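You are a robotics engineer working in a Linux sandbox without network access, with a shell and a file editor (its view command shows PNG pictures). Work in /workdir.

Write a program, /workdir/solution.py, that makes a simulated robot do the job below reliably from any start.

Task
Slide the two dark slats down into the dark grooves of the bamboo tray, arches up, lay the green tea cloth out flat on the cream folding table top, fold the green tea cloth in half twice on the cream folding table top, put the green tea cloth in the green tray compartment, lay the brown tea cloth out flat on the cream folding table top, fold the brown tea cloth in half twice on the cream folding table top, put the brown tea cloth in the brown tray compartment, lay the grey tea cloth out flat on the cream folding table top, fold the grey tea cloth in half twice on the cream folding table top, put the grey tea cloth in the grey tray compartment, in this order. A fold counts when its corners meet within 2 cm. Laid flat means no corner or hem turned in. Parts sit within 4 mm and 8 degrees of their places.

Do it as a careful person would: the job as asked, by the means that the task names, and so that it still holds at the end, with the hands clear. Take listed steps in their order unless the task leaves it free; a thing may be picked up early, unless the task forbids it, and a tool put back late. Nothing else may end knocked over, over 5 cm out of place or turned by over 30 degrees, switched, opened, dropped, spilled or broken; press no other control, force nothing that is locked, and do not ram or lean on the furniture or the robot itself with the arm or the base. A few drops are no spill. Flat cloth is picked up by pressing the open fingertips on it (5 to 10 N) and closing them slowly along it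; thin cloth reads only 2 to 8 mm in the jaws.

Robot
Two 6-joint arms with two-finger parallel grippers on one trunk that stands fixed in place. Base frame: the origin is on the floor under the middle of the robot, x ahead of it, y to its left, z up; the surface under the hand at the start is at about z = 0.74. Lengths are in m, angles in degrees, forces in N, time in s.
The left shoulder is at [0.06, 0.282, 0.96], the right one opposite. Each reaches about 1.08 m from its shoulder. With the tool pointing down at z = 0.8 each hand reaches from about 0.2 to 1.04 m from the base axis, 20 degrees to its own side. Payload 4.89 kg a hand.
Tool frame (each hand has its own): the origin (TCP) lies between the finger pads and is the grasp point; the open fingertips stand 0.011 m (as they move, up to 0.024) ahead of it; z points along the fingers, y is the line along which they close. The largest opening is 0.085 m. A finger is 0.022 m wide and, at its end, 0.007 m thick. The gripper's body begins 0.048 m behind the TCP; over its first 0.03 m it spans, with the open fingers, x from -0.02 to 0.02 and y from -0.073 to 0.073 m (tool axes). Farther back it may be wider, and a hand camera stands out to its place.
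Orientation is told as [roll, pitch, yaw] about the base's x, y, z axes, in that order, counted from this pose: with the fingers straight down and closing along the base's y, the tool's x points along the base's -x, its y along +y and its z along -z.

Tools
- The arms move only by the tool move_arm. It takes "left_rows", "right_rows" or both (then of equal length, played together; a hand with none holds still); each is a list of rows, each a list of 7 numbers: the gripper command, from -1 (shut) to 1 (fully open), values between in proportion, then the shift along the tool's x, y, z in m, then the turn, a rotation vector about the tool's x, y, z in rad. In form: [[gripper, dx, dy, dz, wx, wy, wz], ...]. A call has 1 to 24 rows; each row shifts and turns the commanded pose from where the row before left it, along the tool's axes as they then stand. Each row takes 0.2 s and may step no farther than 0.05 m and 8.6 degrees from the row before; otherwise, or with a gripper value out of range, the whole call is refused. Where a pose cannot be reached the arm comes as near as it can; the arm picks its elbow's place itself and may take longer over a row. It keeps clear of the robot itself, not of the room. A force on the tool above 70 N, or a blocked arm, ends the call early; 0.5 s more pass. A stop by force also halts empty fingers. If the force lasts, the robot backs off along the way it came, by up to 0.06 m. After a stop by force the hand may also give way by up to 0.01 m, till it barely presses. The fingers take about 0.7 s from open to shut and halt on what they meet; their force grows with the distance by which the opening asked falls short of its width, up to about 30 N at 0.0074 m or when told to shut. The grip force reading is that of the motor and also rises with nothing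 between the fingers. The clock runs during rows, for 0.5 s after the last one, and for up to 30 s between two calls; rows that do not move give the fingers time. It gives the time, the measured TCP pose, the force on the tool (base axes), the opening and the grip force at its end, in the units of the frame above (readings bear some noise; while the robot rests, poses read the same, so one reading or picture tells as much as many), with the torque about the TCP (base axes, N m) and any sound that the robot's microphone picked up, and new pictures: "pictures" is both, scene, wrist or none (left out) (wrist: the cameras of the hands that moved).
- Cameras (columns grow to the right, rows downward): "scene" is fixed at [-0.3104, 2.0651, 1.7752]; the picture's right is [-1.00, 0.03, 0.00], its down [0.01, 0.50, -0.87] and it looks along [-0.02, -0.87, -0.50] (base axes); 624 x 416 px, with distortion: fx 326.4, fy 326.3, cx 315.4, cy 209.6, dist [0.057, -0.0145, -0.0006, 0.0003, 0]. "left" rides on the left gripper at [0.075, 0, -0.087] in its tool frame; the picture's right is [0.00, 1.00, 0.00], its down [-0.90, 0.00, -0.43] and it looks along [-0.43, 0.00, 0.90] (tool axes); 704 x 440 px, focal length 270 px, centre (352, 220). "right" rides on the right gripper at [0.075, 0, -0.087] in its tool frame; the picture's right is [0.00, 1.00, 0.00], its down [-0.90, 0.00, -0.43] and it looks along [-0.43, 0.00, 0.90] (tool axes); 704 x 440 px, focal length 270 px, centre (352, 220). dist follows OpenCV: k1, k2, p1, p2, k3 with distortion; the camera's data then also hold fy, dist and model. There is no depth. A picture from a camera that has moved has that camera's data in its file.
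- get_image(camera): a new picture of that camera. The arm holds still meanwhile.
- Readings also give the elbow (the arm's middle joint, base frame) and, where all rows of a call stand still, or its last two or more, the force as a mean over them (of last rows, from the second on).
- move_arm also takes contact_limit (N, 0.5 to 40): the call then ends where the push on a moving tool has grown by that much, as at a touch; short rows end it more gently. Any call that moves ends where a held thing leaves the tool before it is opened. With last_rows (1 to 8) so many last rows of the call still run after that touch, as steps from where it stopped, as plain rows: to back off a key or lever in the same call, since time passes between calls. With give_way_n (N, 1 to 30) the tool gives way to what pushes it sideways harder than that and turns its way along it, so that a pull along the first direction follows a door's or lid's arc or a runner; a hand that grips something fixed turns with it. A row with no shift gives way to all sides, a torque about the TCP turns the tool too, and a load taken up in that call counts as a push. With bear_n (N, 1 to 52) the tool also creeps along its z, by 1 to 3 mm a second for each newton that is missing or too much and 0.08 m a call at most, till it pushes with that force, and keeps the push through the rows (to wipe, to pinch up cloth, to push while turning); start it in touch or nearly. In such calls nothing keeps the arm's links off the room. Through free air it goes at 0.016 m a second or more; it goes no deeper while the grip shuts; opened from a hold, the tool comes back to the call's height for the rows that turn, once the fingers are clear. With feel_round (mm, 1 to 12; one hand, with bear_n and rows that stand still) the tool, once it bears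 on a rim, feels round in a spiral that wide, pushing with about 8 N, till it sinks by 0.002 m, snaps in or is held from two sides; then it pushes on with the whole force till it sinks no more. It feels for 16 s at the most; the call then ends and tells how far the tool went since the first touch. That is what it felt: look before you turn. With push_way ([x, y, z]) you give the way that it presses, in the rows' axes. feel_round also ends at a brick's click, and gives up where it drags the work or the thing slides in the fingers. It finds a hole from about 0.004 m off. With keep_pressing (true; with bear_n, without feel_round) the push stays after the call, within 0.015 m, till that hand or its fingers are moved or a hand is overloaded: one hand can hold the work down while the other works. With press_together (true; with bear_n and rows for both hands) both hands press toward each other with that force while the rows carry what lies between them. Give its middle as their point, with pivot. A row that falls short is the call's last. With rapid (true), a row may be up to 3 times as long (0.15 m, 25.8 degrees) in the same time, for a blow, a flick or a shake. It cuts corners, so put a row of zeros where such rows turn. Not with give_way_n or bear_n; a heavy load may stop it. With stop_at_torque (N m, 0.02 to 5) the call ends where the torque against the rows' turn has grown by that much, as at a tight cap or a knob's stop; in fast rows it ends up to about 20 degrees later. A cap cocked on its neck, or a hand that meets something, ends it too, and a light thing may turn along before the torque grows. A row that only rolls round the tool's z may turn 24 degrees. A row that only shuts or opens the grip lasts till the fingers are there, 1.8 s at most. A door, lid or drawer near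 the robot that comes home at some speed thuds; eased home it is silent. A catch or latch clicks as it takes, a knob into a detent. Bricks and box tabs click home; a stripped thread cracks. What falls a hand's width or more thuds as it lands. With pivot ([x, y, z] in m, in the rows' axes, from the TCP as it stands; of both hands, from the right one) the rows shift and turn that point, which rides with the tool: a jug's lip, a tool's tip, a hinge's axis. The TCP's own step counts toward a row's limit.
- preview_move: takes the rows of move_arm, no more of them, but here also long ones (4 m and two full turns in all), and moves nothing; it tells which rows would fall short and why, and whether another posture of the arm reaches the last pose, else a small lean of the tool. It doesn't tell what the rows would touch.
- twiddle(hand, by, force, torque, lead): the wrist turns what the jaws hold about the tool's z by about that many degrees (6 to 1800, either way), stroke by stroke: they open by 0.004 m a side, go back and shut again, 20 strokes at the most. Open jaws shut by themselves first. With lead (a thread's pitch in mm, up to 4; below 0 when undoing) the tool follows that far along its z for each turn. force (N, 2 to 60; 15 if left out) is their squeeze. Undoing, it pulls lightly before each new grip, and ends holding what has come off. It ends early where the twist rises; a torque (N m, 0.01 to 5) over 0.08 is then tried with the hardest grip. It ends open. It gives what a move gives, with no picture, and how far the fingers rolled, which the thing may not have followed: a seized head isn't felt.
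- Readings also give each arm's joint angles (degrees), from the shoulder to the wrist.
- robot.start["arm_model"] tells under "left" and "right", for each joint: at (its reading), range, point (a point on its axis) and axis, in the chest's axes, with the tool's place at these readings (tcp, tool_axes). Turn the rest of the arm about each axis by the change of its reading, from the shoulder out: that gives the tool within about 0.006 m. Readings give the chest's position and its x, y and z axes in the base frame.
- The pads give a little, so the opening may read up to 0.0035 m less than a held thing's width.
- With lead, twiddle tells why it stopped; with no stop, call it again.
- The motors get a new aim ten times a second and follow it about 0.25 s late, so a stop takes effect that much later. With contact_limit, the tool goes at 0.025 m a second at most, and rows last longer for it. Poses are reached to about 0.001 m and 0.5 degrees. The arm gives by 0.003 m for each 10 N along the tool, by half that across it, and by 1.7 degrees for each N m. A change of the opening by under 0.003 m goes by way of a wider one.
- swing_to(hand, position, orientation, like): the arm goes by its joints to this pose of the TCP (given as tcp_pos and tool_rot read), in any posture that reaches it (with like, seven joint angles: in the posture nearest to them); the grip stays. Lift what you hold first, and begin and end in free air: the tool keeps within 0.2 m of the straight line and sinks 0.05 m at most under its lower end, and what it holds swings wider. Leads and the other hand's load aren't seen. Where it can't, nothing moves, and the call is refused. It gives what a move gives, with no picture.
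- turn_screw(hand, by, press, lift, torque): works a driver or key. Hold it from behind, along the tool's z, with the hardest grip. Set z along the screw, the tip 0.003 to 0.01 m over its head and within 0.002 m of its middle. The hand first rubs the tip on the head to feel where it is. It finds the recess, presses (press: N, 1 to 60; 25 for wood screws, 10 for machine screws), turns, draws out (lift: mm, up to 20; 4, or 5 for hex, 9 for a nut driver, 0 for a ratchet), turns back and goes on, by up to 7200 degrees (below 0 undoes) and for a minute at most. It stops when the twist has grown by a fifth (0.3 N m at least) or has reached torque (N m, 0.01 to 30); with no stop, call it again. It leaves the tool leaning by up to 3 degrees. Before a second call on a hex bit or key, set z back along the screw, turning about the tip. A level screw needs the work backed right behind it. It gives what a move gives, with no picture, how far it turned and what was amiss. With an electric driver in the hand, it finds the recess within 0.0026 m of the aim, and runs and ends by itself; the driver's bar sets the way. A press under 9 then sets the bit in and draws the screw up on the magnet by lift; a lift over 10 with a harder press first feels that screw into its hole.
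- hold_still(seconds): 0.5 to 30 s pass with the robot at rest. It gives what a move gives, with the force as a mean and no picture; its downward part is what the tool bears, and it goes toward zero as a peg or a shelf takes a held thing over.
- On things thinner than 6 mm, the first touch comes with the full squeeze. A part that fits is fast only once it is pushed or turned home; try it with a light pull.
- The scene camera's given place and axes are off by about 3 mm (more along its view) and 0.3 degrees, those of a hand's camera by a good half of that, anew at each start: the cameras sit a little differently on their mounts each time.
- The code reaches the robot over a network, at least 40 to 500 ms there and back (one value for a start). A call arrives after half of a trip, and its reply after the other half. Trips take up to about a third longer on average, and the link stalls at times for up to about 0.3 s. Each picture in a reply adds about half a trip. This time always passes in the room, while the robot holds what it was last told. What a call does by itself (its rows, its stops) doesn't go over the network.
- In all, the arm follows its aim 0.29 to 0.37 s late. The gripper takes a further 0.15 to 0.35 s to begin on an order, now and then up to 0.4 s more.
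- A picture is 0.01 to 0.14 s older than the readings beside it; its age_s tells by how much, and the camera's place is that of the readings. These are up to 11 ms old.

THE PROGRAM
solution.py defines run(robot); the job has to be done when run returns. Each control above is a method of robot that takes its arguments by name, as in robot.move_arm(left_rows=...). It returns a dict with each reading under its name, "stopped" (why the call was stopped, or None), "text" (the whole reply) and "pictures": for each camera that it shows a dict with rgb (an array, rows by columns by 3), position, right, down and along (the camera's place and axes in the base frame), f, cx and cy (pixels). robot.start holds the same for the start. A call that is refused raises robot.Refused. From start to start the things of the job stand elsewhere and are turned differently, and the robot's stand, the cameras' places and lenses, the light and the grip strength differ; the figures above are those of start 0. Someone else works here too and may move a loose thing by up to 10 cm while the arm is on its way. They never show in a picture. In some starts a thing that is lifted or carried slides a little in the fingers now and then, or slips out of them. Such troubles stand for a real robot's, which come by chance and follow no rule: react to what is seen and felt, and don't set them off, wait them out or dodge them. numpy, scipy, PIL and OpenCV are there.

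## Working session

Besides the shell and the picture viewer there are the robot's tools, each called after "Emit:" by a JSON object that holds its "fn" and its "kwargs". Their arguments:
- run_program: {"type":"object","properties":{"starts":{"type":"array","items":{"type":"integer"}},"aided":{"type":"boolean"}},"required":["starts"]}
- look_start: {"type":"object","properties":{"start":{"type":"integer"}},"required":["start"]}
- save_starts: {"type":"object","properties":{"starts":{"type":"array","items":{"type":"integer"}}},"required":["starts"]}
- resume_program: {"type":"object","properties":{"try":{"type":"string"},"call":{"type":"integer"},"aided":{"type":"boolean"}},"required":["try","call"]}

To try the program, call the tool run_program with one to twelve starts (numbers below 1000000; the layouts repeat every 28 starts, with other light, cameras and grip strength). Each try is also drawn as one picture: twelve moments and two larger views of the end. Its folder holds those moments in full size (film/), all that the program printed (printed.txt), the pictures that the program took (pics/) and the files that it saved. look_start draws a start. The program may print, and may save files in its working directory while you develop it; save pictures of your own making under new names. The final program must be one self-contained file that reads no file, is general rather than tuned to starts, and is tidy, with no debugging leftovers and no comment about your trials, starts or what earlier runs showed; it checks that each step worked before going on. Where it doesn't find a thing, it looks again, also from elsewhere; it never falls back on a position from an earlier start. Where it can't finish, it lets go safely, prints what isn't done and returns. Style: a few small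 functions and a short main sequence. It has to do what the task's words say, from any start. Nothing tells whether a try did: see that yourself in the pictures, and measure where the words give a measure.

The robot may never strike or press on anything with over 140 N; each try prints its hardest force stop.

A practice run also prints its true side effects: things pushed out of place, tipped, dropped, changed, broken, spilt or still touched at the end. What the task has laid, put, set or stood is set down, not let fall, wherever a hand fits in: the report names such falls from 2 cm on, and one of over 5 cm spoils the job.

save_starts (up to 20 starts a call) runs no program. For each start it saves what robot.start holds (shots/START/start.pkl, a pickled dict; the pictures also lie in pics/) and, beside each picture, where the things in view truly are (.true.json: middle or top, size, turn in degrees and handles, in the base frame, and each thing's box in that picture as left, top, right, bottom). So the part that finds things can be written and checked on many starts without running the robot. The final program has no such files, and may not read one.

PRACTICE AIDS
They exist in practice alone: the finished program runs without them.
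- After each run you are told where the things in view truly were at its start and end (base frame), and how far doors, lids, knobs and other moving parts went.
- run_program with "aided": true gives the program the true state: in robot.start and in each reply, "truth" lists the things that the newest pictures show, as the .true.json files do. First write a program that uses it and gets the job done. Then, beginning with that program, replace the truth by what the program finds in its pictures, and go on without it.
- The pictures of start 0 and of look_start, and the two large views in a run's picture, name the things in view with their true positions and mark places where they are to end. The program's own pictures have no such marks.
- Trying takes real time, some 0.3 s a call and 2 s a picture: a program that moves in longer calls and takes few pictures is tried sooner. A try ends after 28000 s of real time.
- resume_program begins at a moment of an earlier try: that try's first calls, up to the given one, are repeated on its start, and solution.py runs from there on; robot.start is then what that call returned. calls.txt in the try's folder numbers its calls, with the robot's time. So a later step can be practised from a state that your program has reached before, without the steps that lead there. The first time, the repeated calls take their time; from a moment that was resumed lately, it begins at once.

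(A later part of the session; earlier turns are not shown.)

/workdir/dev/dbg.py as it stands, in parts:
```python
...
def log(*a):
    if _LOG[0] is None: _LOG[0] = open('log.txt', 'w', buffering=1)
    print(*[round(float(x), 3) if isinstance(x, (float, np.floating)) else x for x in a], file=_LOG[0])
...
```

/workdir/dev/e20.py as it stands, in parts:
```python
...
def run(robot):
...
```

```bash
cd /workdir; cat pairs.py | head -40; cat tri.py; cat crop.py; cat zoom.py; for d in runs/024_start*; do echo $d; grep -h LAY $d/log.txt; done
```

```text
# pairs.py run : for each tray picture, the last square picture before it
import re,glob,sys
out=[]
for d in sorted(glob.glob(f'runs/{sys.argv[1]}_start*')):
    n=d.split('/')[-1]; last=None; rect=None
    for l in open(d+'/log.txt'):
        m=re.match(r'(k\d+)_left area',l)
        if m: last=m[1]
        if l.startswith('rect?'): rect=l
        m=re.match(r'(k\d+)_right intray',l)
        if m:
            t=re.findall(r'\[([^\]]*)\]',rect); s=[float(v) for v in t[0].split()]; fill=float(rect.split()[-1])
            out.append((n,last,m[1],s,fill,float(l.split()[3])))
if len(sys.argv)>2:
    good=[o for o in out if max(o[3])<=float(sys.argv[2])]
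    print(' '.join(f'{n}/{a} {n}/{b}' for n,a,b,*_ in good[int(sys.argv[3]):int(sys.argv[4])]))
else:
    for o in out: print(o)
# tri.py run start/kNNN ... : top, end and side view of squares
import sys,glob,pickle,numpy as np,cv2,os,subprocess
run=sys.argv[1]; rows=[]
for a in sys.argv[2:]:
    s,k=a.split('/'); k=int(k[1:]); d=f'{run}_start{s}'
    subprocess.run(['python3','zoom.py','/tmp/t.jpg','1','0.09','300',f'{d}/k{k:03d}'])
    ims=[cv2.imread('/tmp/t.jpg')]
    for j,t in ((1,'end'),(2,'side')):
        f=glob.glob(f'runs/{d}/k{k+j:03d}_{t}.pkl')
        if not f: ims.append(np.zeros((300,300,3),np.uint8)); continue
        im=pickle.load(open(f[0],'rb'))['pic']['rgb'][20:250,150:554][::-1,::-1].astype(float); im=255*np.clip(im*0.9/np.percentile(im,97),0,1)**0.65
        ims.append(cv2.resize(im[...,::-1].astype(np.uint8),(300 if t=='end' else 300,171) if 0 else (300,300) if 0 else (527,300),interpolation=cv2.INTER_CUBIC))
    rows.append(np.hstack(ims))
w=max(r.shape[1] for r in rows)
cv2.imwrite('v/a.jpg',np.vstack([np.pad(r,((0,0),(0,w-r.shape[1]),(0,0))) for r in rows]))
import sys,glob,pickle,numpy as np,cv2,os
if os.path.exists('/workdir/v/a.jpg'): os.remove('/workdir/v/a.jpg')
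cols=int(sys.argv[1]); x0,y0,x1,y1=map(int,sys.argv[2].split(',')); s=float(sys.argv[3]); ims=[]
for a in sys.argv[4:]:
  for f in sorted(glob.glob(f'/workdir/runs/{a}*.pkl')):
    im=pickle.load(open(f,'rb'))['pic']['rgb'][y0:y1,x0:x1][::-1,::-1].astype(float); im=255*np.clip(im*0.9/np.percentile(im,97),0,1)**0.75
    im=cv2.resize(im[...,::-1].astype(np.uint8),None,fx=s,fy=s,interpolation=cv2.INTER_CUBIC); cv2.putText(im,f[14:-4].replace('_start',' s'),(3,14),0,0.5,(0,255,255),1); ims.append(im)
while len(ims)%cols: ims.append(ims[0]*0)
cv2.imwrite('/workdir/v/a.jpg',np.vstack([np.hstack(ims[i:i+cols]) for i in range(0,len(ims),cols)]))
#!/usr/bin/env python3
# zoom.py out cols half px run_start/kNNN ... : table-aligned close maps
import os,sys,glob,pickle,numpy as np,cv2
sys.path.insert(0,'/workdir')
def project(pic, points):
    rel = points - pic['position']; depth = np.maximum(rel @ pic['along'], 1e-3)
    return np.stack([pic['cx'] + pic['f'] * (rel @ pic['right']) / depth, pic['cy'] + pic['f'] * (rel @ pic['down']) / depth], -1) - 0.5
out,cols,half,n=sys.argv[1],int(sys.argv[2]),float(sys.argv[3]),int(sys.argv[4]); ims=[]
for f in sys.argv[5:]:
  for g0 in sorted(glob.glob(f'runs/{f}*.pkl')):
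    d=pickle.load(open(g0,'rb')); pic=d['pic']; ax=np.array([[1,1],[-1,1]])/2**.5
    g=np.stack(np.meshgrid(np.linspace(-half,half,n),np.linspace(half,-half,n)),-1)
    c0=np.array(d['xy'] if 'xy' in d else d['args'][0])[:2]
    if os.path.exists(g0[:-4]+'.scene'):
        import off; cl=off.load(g0)[0]
        if cl.outline is not None: c0=off.S.box_round(cl.outline,45).centre
    xy=c0+g@ax
    im=cv2.remap(pic['rgb'],project(pic,np.dstack([xy,np.full(xy.shape[:2],0.742+d.get('h',0))])).astype(np.float32),None,cv2.INTER_CUBIC)[...,::-1].astype(float)
    im=np.clip(im*215/np.percentile(im,90),0,255).astype(np.uint8).copy()
    for k in np.arange(0,n,0.02*n/2/half): cv2.line(im,(int(k),n-7),(int(k),n),(0,0,255))
    cv2.putText(im,g0[5:-4].replace('_start',' s'),(3,14),0,0.5,(0,255,255),1); ims.append(im)
while len(ims)%cols: ims.append(ims[0]*0)
cv2.imwrite(out,np.vstack([np.hstack(ims[i:i+cols]) for i in range(0,len(ims),cols)]))
runs/024_start273
LAY 0 k026 k027 k028 4.9 2.3
LAY 2 k029 k030 k031 3.2 2.3
LAY 1 k032 k033 k034 3.2 2.3
LAY 0 k049 k050 k051 3.7 2.2
LAY 1 k052 k053 k054 3.5 2.2
LAY 2 k055 k056 k057 3.0 2.2
runs/024_start274
LAY 0 k026 k027 k028 3.9 2.5
LAY 1 k029 k030 k031 3.4 2.2
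LAY 2 k032 k033 k034 3.3 2.2
runs/024_start275
LAY 0 k024 k025 k026 3.9 1.9
LAY 2 k027 k028 k029 3.9 1.9
LAY 1 k030 k031 k032 3.9 1.9
runs/024_start276
LAY 0 k026 k027 k028 3.0 2.0
LAY 1 k029 k030 k031 3.0 2.0
LAY 2 k032 k033 k034 3.0 2.0
runs/024_start277
LAY 0 k027 k028 k029 3.6 2.6
LAY 2 k030 k031 k032 3.3 2.6
LAY 1 k033 k034 k035 3.3 2.6
runs/024_start278
LAY 0 k032 k033 k034 3.7 2.8
LAY 1 k035 k036 k037 3.4 2.8
LAY 2 k038 k039 k040 3.4 2.8
runs/024_start279
runs/024_start280
LAY 0 k024 k025 k026 4.5 2.2
LAY 1 k027 k028 k029 4.0 2.2
LAY 2 k030 k031 k032 4.0 2.2
LAY 0 k046 k047 k048 4.7 0.0
LAY 2 k049 k050 k051 4.6 0.0
LAY 1 k052 k053 k054 4.0 0.0
runs/024_start281
LAY 0 k024 k025 k026 4.4 3.2
LAY 2 k027 k028 k029 3.9 3.2
LAY 1 k030 k031 k032 3.9 3.2
LAY 0 k050 k051 k052 5.2 2.9
LAY 2 k053 k054 k055 4.8 2.9
LAY 1 k056 k057 k058 3.3 2.9
runs/024_start282
LAY 0 k024 k025 k026 2.9 1.8
LAY 1 k027 k028 k029 2.9 1.8
LAY 2 k030 k031 k032 2.5 1.8
LAY 0 k049 k050 k051 3.9 7.9
LAY 2 k052 k053 k054 3.9 8.0
LAY 1 k055 k056 k057 3.9 8.0
runs/024_start283
LAY 0 k025 k026 k027 3.2 2.8
LAY 2 k028 k029 k030 3.2 1.9
LAY 1 k031 k032 k033 3.2 1.9
LAY 0 k051 k052 k053 3.6 7.9
LAY 1 k054 k055 k056 3.6 8.0
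LAY 2 k057 k058 k059 3.6 7.8
runs/024_start284
LAY 0 k029 k030 k031 4.1 7.2
LAY 1 k032 k033 k034 4.1 7.2
LAY 2 k035 k036 k037 4.1 4.8
```

```bash
cd /workdir; python3 crop.py 3 150,20,554,300 1.0 024_start274/k02[6-9] 024_start274/k03[0-4]
```

```text
(no output)
```

View /workdir/v/a.jpg

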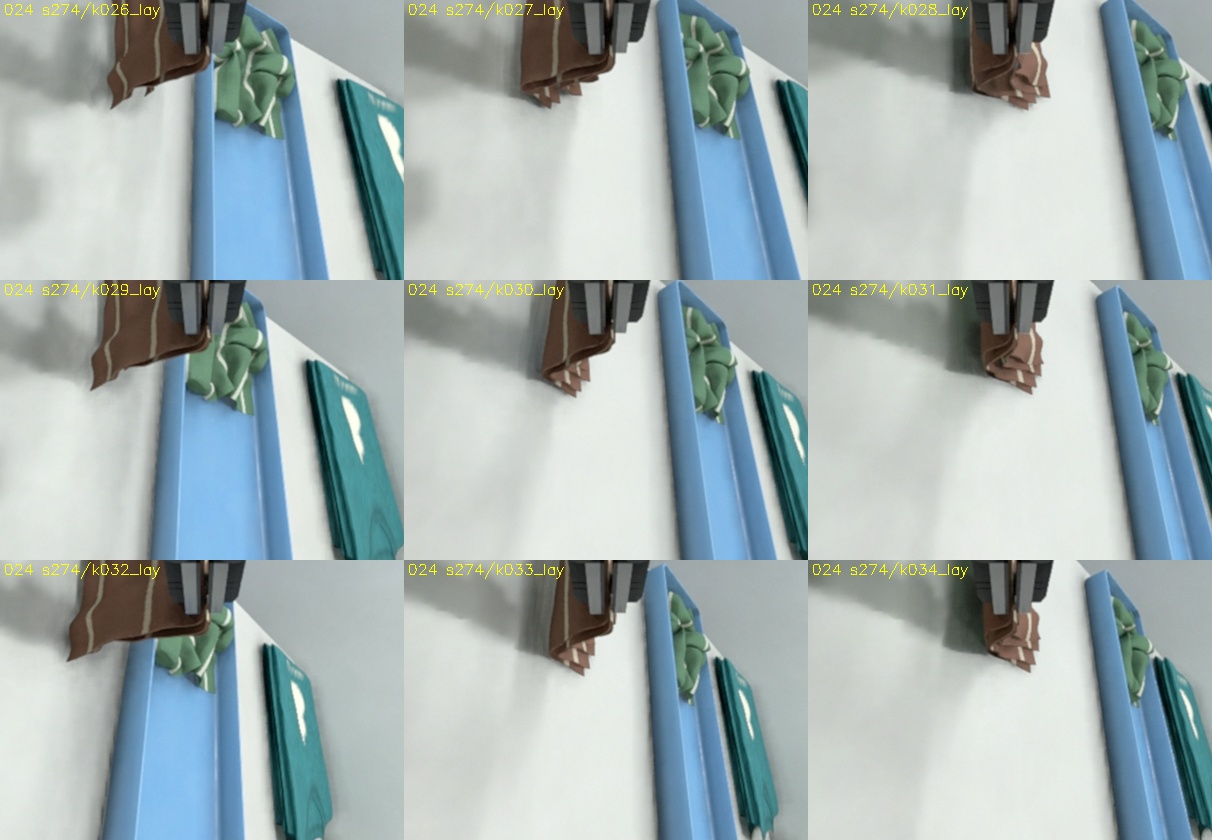

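```bash
cd /workdir; cat > layv.py <<'E'
import re,glob,sys,subprocess
names=[]
idx=int(sys.argv[3]) if len(sys.argv)>3 else 2
for d in sorted(glob.glob('runs/024_start*')):
    L=[l.split() for l in open(d+'/log.txt') if l.startswith('LAY')]
    for i in range(0,len(L),3):
        g=sorted(L[i:i+3],key=lambda l:l[1])
        names.append([d[5:]+'/'+l[2+idx] for l in g])
names=names[int(sys.argv[1]):int(sys.argv[2])]
subprocess.run(['python3','crop.py','6','290,150,420,300','1.9']+sum(names,[]))
E
python3 layv.py 0 8
```

```text
(no output)
```

View /workdir/v/a.jpg

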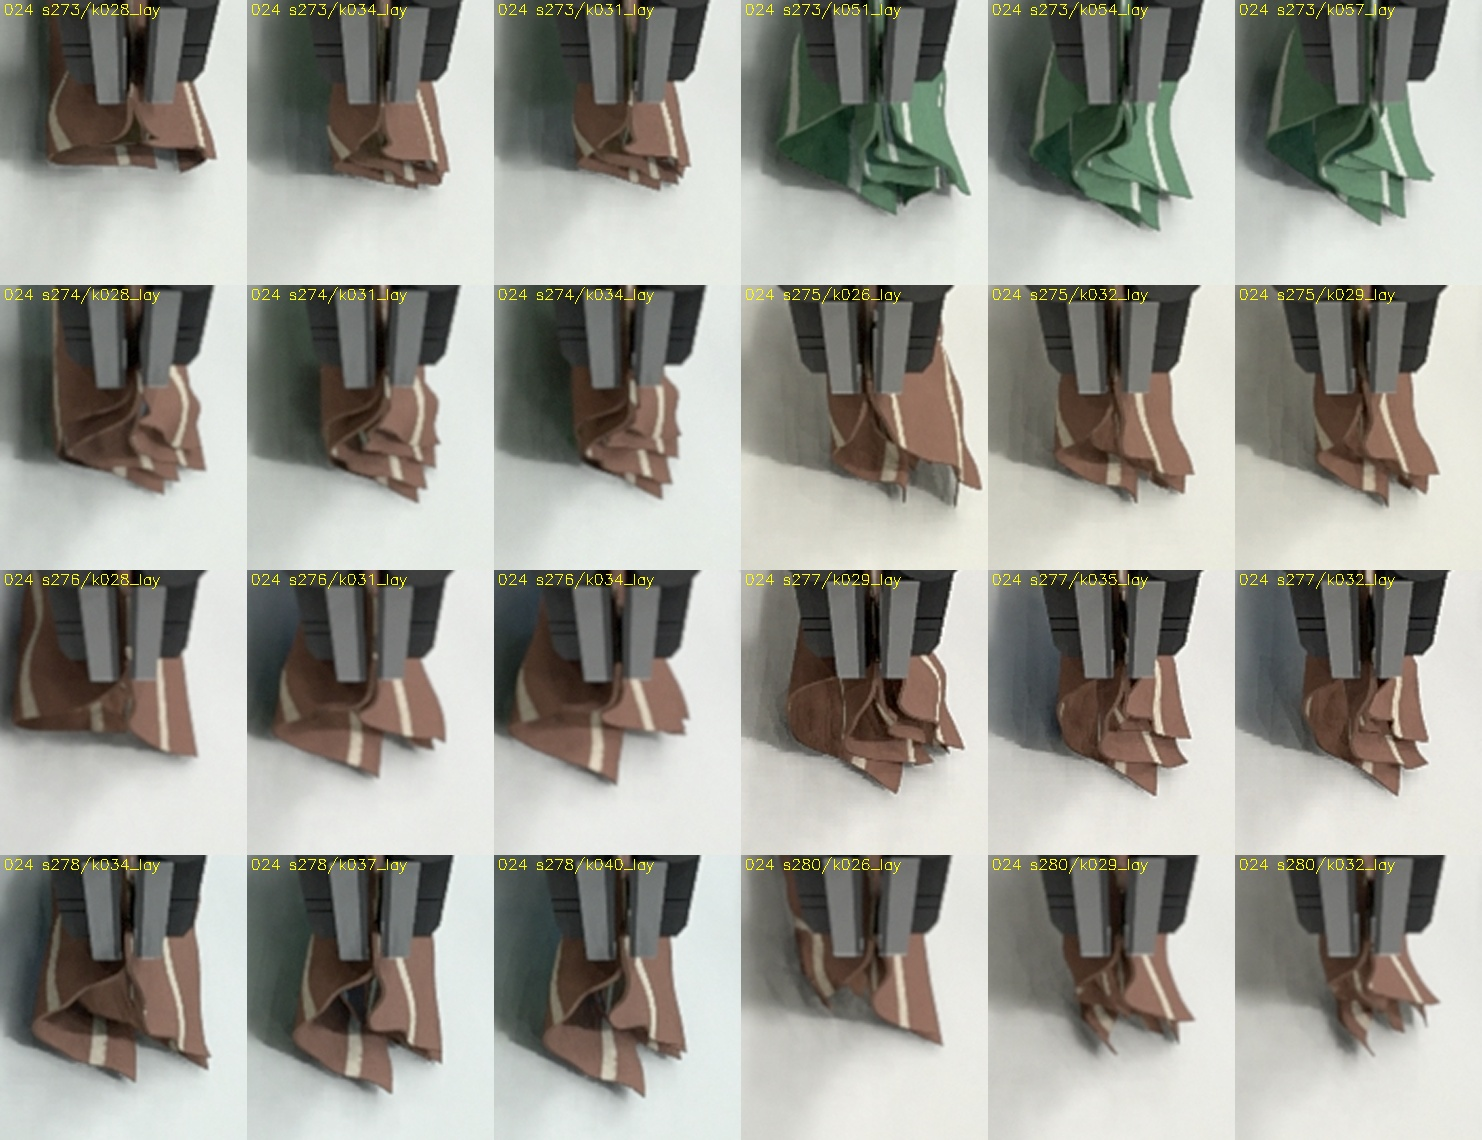

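```bash
cd /workdir; python3 pairs.py 024; python3 zoom.py v/a.jpg 6 0.1 260 $(python3 pairs.py 024 200 0 15)
```

```text
('024_start273', 'k035', 'k040', [132.0, 131.0], 0.939, 0.665)
('024_start274', 'k039', 'k043', [126.0, 141.0], 0.862, 0.874)
('024_start275', 'k033', 'k038', [130.0, 130.0], 0.943, 0.905)
('024_start276', 'k039', 'k043', [147.0, 144.0], 0.807, 0.74)
('024_start277', 'k036', 'k041', [130.0, 146.0], 0.848, 0.809)
('024_start278', 'k041', 'k046', [133.0, 147.0], 0.856, 0.866)
('024_start280', 'k033', 'k038', [135.0, 139.0], 0.824, 0.845)
('024_start280', 'k055', 'k060', [125.0, 142.0], 0.89, 0.875)
('024_start281', 'k059', 'k064', [132.0, 128.0], 0.925, 0.762)
('024_start282', 'k033', 'k038', [131.0, 139.0], 0.859, 0.838)
('024_start282', 'k058', 'k063', [134.0, 133.0], 0.933, 0.784)
('024_start283', 'k034', 'k039', [132.0, 131.0], 0.942, 0.837)
('024_start283', 'k064', 'k068', [131.0, 127.0], 0.908, 0.621)
('024_start284', 'k038', 'k043', [138.0, 133.0], 0.91, 0.852)
```

View /workdir/v/a.jpg

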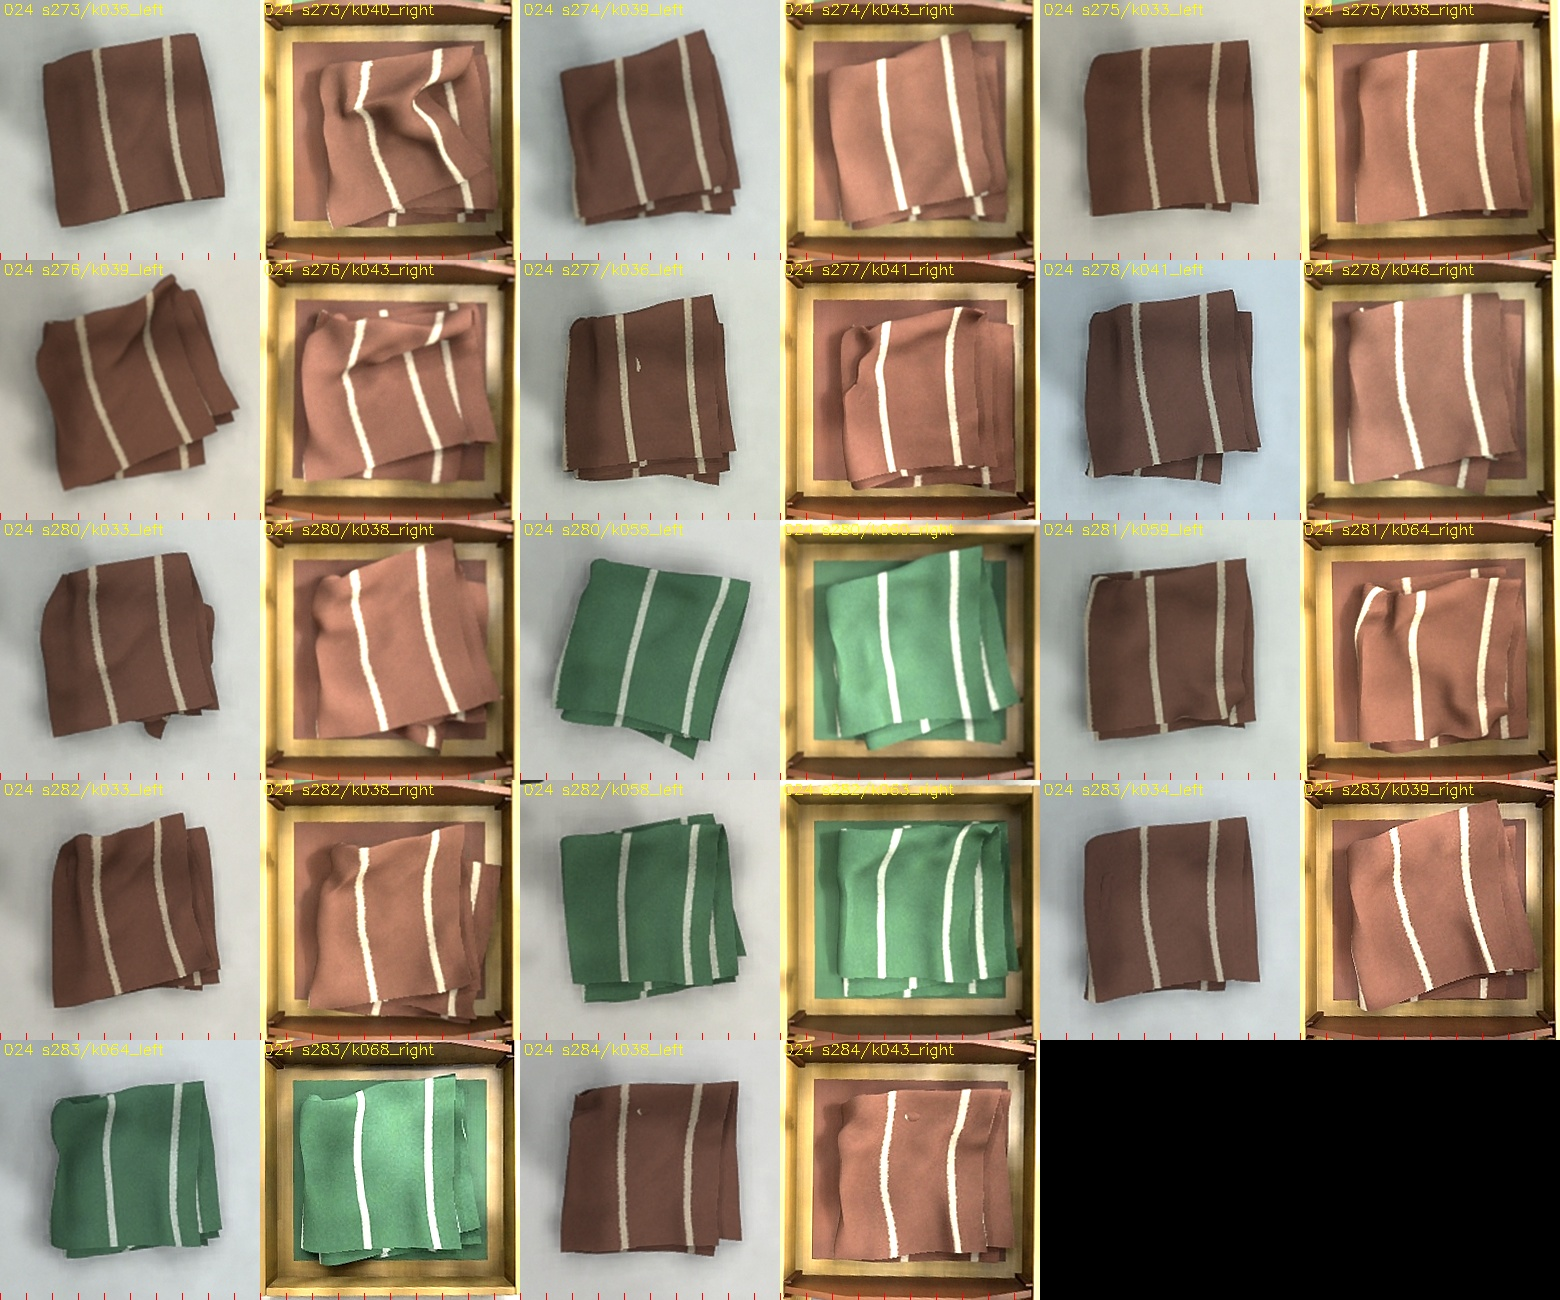

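```bash
cd /workdir; cat off.py; cat dev/p3_clothsee.py; cat dev/dbg.py; cat dev/p6_main.py
```

```text
"""offline helpers"""
import sys,glob,pickle,types,numpy as np,cv2,time,os
sys.path.insert(0,'/workdir')
import solution as S
def mk(d): return S.Box(d['centre'],d['angle'],d['size'])
def plan_of(f):
    d=pickle.load(open(f,'rb')); pic=d['pic']; cov=np.unpackbits(d['cov']).reshape(pic['rgb'].shape[:2])
    p=S.Plan(pic,cov,*d.get('args',(d.get('xy'),0.3))); p.name='/tmp/o/x'; return p,d
def load(f):
    plan,d=plan_of(f)
    if 'table' not in d: d=pickle.load(open(f[:-4]+'.scene','rb'))
    sc=types.SimpleNamespace(**{k:mk(d[k]) for k in ('table','basket','spot','shelf') if k in d}); sc.colour=d.get('colour')
    if 'shelf' in d: free=sc.table.holds(plan.xy,-0.004)&(sc.basket.local(plan.xy)[...,0]<-S.BASKET[0]/2-0.004)&(sc.shelf.local(plan.xy)[...,0]>sc.shelf.size[0]/2+0.004)
    else: free=sc.table.holds(plan.xy,-0.004)&(sc.basket.local(plan.xy)[...,0]>sc.basket.size[0]/2)
    return S.Cloth(plan,plan.dyed(sc.colour or guess(plan,free))&free&~plan.tint('blue')),sc
def guess(plan,free):
    m=S.blob((plan.dark>0.55)&free&plan.seen,3,3); h=np.median(plan.hue[m],0)
    return min(('green','brown','grey'),key=lambda c:np.linalg.norm(h-S.TINTS[c]))
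def montage(w=250,cols=8,crop=None,out='/workdir/v/a.jpg'):
    from PIL import Image,ImageDraw
    fs=sorted(glob.glob('/tmp/o/*.jpg')); W=Image.new('RGB',(cols*w,(len(fs)+cols-1)//cols*w))
    for i,f in enumerate(fs):
        im=Image.open(f); im=(im.crop(crop) if crop else im).resize((w,w),Image.LANCZOS); ImageDraw.Draw(im).text((2,2),f[7:-4],fill=(255,255,0)); W.paste(im,(i%cols*w,i//cols*w))
    W.save(out,quality=88)
def fresh(): os.makedirs('/tmp/o',exist_ok=True); os.system('rm -f /tmp/o/*')


# ---------------------------------------------------------------- seeing cloth

SIDE = 0.245                        # of a tea cloth
STRIPE = 0.0175                     # from a hem to the stripe along it


def grain(lines):
    """A complex number: its size, up to 1, tells how parallel the lines are; its angle is twice the bearing across them."""
    down, right = np.gradient(cv2.GaussianBlur(lines * 1., (0, 0), 2))
    slope = right + 1j * down
    return (slope ** 2).sum() / max(1e-9, (abs(slope) ** 2).sum())


class Tip:
    """A point of a cloth's outline; score tells how much it looks like a corner of the cloth itself."""

    def __init__(self, index, xy, inward, angle):
        self.index, self.xy, self.inward, self.angle = index, xy, inward, angle
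        self.score, self.held = 0., False


class Cloth:
    """What one picture shows of a cloth, given the cells that have its colour."""

    def __init__(self, plan, cells):
        self.plan, self.mask = plan, ndimage.binary_fill_holes(blob(cells, 7, 2))
        self.area = self.mask.sum() * plan.cell ** 2
        self.outline = plan.outline(self.mask) if self.area > 0.002 else None
        self.depth = cv2.distanceTransform(self.mask.astype(np.uint8), cv2.DIST_L2, 5) * plan.cell
        if self.outline is not None:
            ridges = cv2.morphologyEx(-plan.dark, cv2.MORPH_TOPHAT, disc(7))
            self.stripes = np.clip(ridges / max(0.1, np.percentile(ridges[self.mask], 95)) * 2 - 0.4, 0, 1)

    def corner_fit(self, xy, inward):
        """How well the picture of a corner, with its stripe, fits near that place and bearing."""
        run = np.arange(0.006, 0.043, 0.004)
        beside = lambda *offsets: np.array([[(a, b) for a in run] for b in offsets])
        edges = [np.concatenate([beside(b), beside(b)[..., ::-1]]) for b in (0.004, -0.004)]
        shifts = np.stack(np.meshgrid(*[np.arange(-0.004, 0.0041, 0.002)] * 2), -1).reshape(-1, 1, 1, 2)
        best = (0, inward)
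        for handed, turn, spread in product((1, -1), range(-15, 16, 5), (39, 45, 51)):
            frame = np.array([heading(inward + turn - spread * handed), heading(inward + turn + spread * handed)])
            read = lambda layer, lines: self.plan.at(layer, xy + shifts + lines @ frame)
            inside, outside = (read(self.depth, lines).clip(0, 0.001).mean((1, 2)) * 1000 for lines in edges)
            stripe = read(self.stripes, beside(STRIPE - 0.002, STRIPE + 0.002)).max(1).mean(1)
            plain = 1 - read(self.stripes, beside(0.006, STRIPE + 0.011, STRIPE + 0.02)).mean((1, 2))
            best = max(best, ((inside ** 3 * (1 - outside) ** 2 * stripe ** 2 * plain ** 3).max(), inward + turn))
        return best

    def point(self, index):
        back, ahead = (self.outline[(index + k) % len(self.outline)] - self.outline[index] for k in (-18, 18))
        angle = (bearing(ahead) - bearing(back)) % 360
        return Tip(index, self.outline[index], bearing(back) + angle / 2, angle)

    def sharp_points(self):
        points = [self.point(k) for k in range(len(self.outline))]
        angles = np.array([point.angle + 1e-6 * point.index for point in points])
        tips = [points[k] for k in np.flatnonzero(angles == ndimage.minimum_filter1d(angles, 31, mode='wrap'))
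                if angles[k] < 135]
        for tip in tips:
            tip.score, tip.inward = self.corner_fit(tip.xy, tip.inward)
        return tips

    def corners(self, angle):
        """The box round the cloth, and the points of the outline that lie farthest into its corners, in turn."""
        box = box_round(self.outline, angle)
        return box, [self.point(np.argmax(self.outline @ heading(box.angle + turn))) for turn in (135, 45, -45, -135)]

    def arc(self, a, b):
        """The shorter stretch of the outline between two of its points."""
        low, high = sorted((a.index, b.index))
        return min(self.outline[low:high + 1], np.vstack([self.outline[high:], self.outline[:low + 1]]), key=len)

    def bow(self, a, b):
        """How far the outline strays from the straight line between two of its points."""
        return np.abs((self.arc(a, b) - a.xy) @ heading(bearing(b.xy - a.xy) + 90)).max()

    def pinch_place(self, xy, across, gap, inset):
        """The place nearest to xy at which both open fingertips, closing along across, stand on cloth."""
        places = xy + np.stack(np.meshgrid(*[np.arange(-0.05, 0.051, 0.0015)] * 2), -1).reshape(-1, 2)
        reach = (gap / 2 + 0.0035) * heading(across)
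        depth = np.minimum(*(self.plan.at(self.depth, places + side * reach) for side in (1, -1)))
        return places[np.argmin(np.linalg.norm(places - xy, axis=1) + 20 * np.maximum(0, inset - depth))]
import os, re, sys, time, pickle
np.set_printoptions(precision=3, suppress=True, linewidth=200)
_LOG = [None, 0]
def START(): return int(re.search(r'start(\d+)', os.getcwd()).group(1))
def log(*a):
    if _LOG[0] is None: _LOG[0] = open('log.txt', 'w', buffering=1)
    print(*[round(float(x), 3) if isinstance(x, (float, np.floating)) else x for x in a], file=_LOG[0])
def log_call(s, paths, rows, t0, s0):
    s.calls += 1
    m = f"  #{s.calls} t{s.reply['time_s']:.0f} n{len(list(rows.values())[0])} {s.reply['time_s']-s0:.1f}/{time.time()-t0:.0f}s"
    for h in paths:
        w = s.where(h); e = np.round((w[:3] - s.aim[h][:3]) * 1000).astype(int)
        m += f" {h[0].upper()} {w[0]:.3f} {w[1]:.3f} h{w[2]-TABLE_Z:.3f} y{w[3]:.0f} l{np.hypot(*w[4:]):.0f}" + (f" e{e}" if abs(e).max() > 2 else '') + f" w{s.width(h)*1000:.1f}"
        if np.linalg.norm(s.force(h)) > 2: m += f" F{s.force(h)}"
    n = len(next(iter(paths.values())))
    room = min(room_between({h: paths[h][k] if h in paths else s.aim[h] for h in SHOULDER}, 0.04) for k in range(n))
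    if room < 0.0: m += f' ROOM {room:.3f}'
    if s.reply['stopped']: m += ' STOP ' + s.reply['stopped'][11:100]
    log(m)
def keep(tag, **data):
    _LOG[1] += 1
    for v in data.values():
        if isinstance(v, dict) and 'rgb' in v: pass
    pickle.dump(data, open(f'k{_LOG[1]:03d}_{tag}.pkl', 'wb'))
    return f'k{_LOG[1]:03d}_{tag}'
def draw(name, cloth, marks=(), corners=()):
    pl = cloth.plan; im = pl.rgb * (205 / np.percentile(pl.rgb[pl.seen], 88)); im[~pl.seen] *= 0.6
    im = np.ascontiguousarray(np.clip(im, 0, 255).astype(np.uint8)[..., ::-1])
    P = lambda xy: tuple(int(v) for v in np.round((np.array(xy)[:2] - pl.origin) / pl.cell))
    if cloth.outline is not None:
        for p in cloth.outline[::4]: im[P(p)[1], P(p)[0]] = (0, 255, 255)
    for c in corners:
        col = (0, 0, 255) if c.score > 0.45 else (255, 0, 0)
        cv2.putText(im, f'{min(c.score,.99):.2f}'[1:], P(c.xy + 0.022 * unit(c.xy - cloth.outline.mean(0)) + [-0.014, 0.005]), 0, 0.55, col, 2)
    for m in marks:
        if len(m) == 6:
            c = m[:2] - 0.011 * unit(m[4:]) * min(1, np.hypot(*m[4:]) / 10)
            for sg in (1, -1): q = c + sg * (PINCH / 2 + 0.0035) * heading(m[3] + 90); cv2.line(im, P(q - 0.011 * heading(m[3])), P(q + 0.011 * heading(m[3])), (255, 0, 255), 2)
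        else: cv2.circle(im, P(m), 4, (255, 0, 255), 2)
    cv2.imwrite(name + '.jpg', im)
def truth(reply, name): return [x for x in reply['truth'] if x['name'] == name]
METHOD = 0
def side_photo(arms, scene, sq):
    if sq.outline is None: return
    box = box_round(sq.outline, 45)
    if box.size.max() > 0.18: return
    p = pose(box.place(box.size[0] / 2 - 0.03, -0.025), 0.05, box.angle - 180, -45 * box.axes[0])
    arms.travel({'left': p}, {'left': OPEN}, clear=0.09); arms.move({'left': [p]}, rest=1); log(keep('end', pic=arms.picture('left'), box=vars(box)))
    arms.travel({'left': scene.park['left']})
    p = pose(box.place(0.02, -box.size[1] / 2 + 0.03), 0.05, box.angle + 90, 45 * box.axes[1])
    arms.travel({'right': p}, {'right': OPEN}, clear=0.09); arms.move({'right': [p]}, rest=1); log(keep('side', pic=arms.picture('right'), box=vars(box)))
CAP = 1e9
class Cap(Exception): pass
def check_time(arms):
    if arms.reply['time_s'] > CAP: raise Cap()


# ---------------------------------------------------------------- the job

class Scene:
    """What has been found so far."""

    def __init__(self):
        self.basket = self.home = None


def put_away(arms, scene, colour):
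    """Lays that cloth out, folds it twice and puts it in its compartment; what comes out untidy is done again."""
    scene.colour, scene.is_new = colour, True
    laid = None
    for _ in range(12):
        laid = fetch(arms, scene) if laid is None else []
        cloth = flatten(arms, scene, laid)
        if cloth is None:
            laid = None
            continue
        log('FLAT', arms.reply['time_s'])  #dbg
        strip = fold_first(arms, scene, cloth)
        square = strip and fold_second(arms, scene, strip)
        log('FOLDED', bool(strip), bool(square), arms.reply['time_s'])  #dbg
        if square and take_folded(arms, scene, square):
            put_in_tray(arms, scene)
            if is_in_tray(arms, scene):
                log('PLACED', arms.reply['time_s'])  #dbg
                return
            laid = None
    raise Trouble(f'the {colour} cloth does not come out neatly folded')


def survey_table(arms, scene):
    """Finds the table and the basket, and draws the basket up beside the tray."""
    find_table(arms, scene)
    plan_work(scene)
    find_basket(arms, scene, scene.tray.place(0.25, 0.04))
    scene.home = scene.basket
    slide_basket(arms, scene, scene.near, 1, 0.1)


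def put_basket_back(arms, scene):
    slide_basket(arms, scene, scene.near, -1, 0.13)
    slide_basket(arms, scene, scene.home, 1, 0.1)
```

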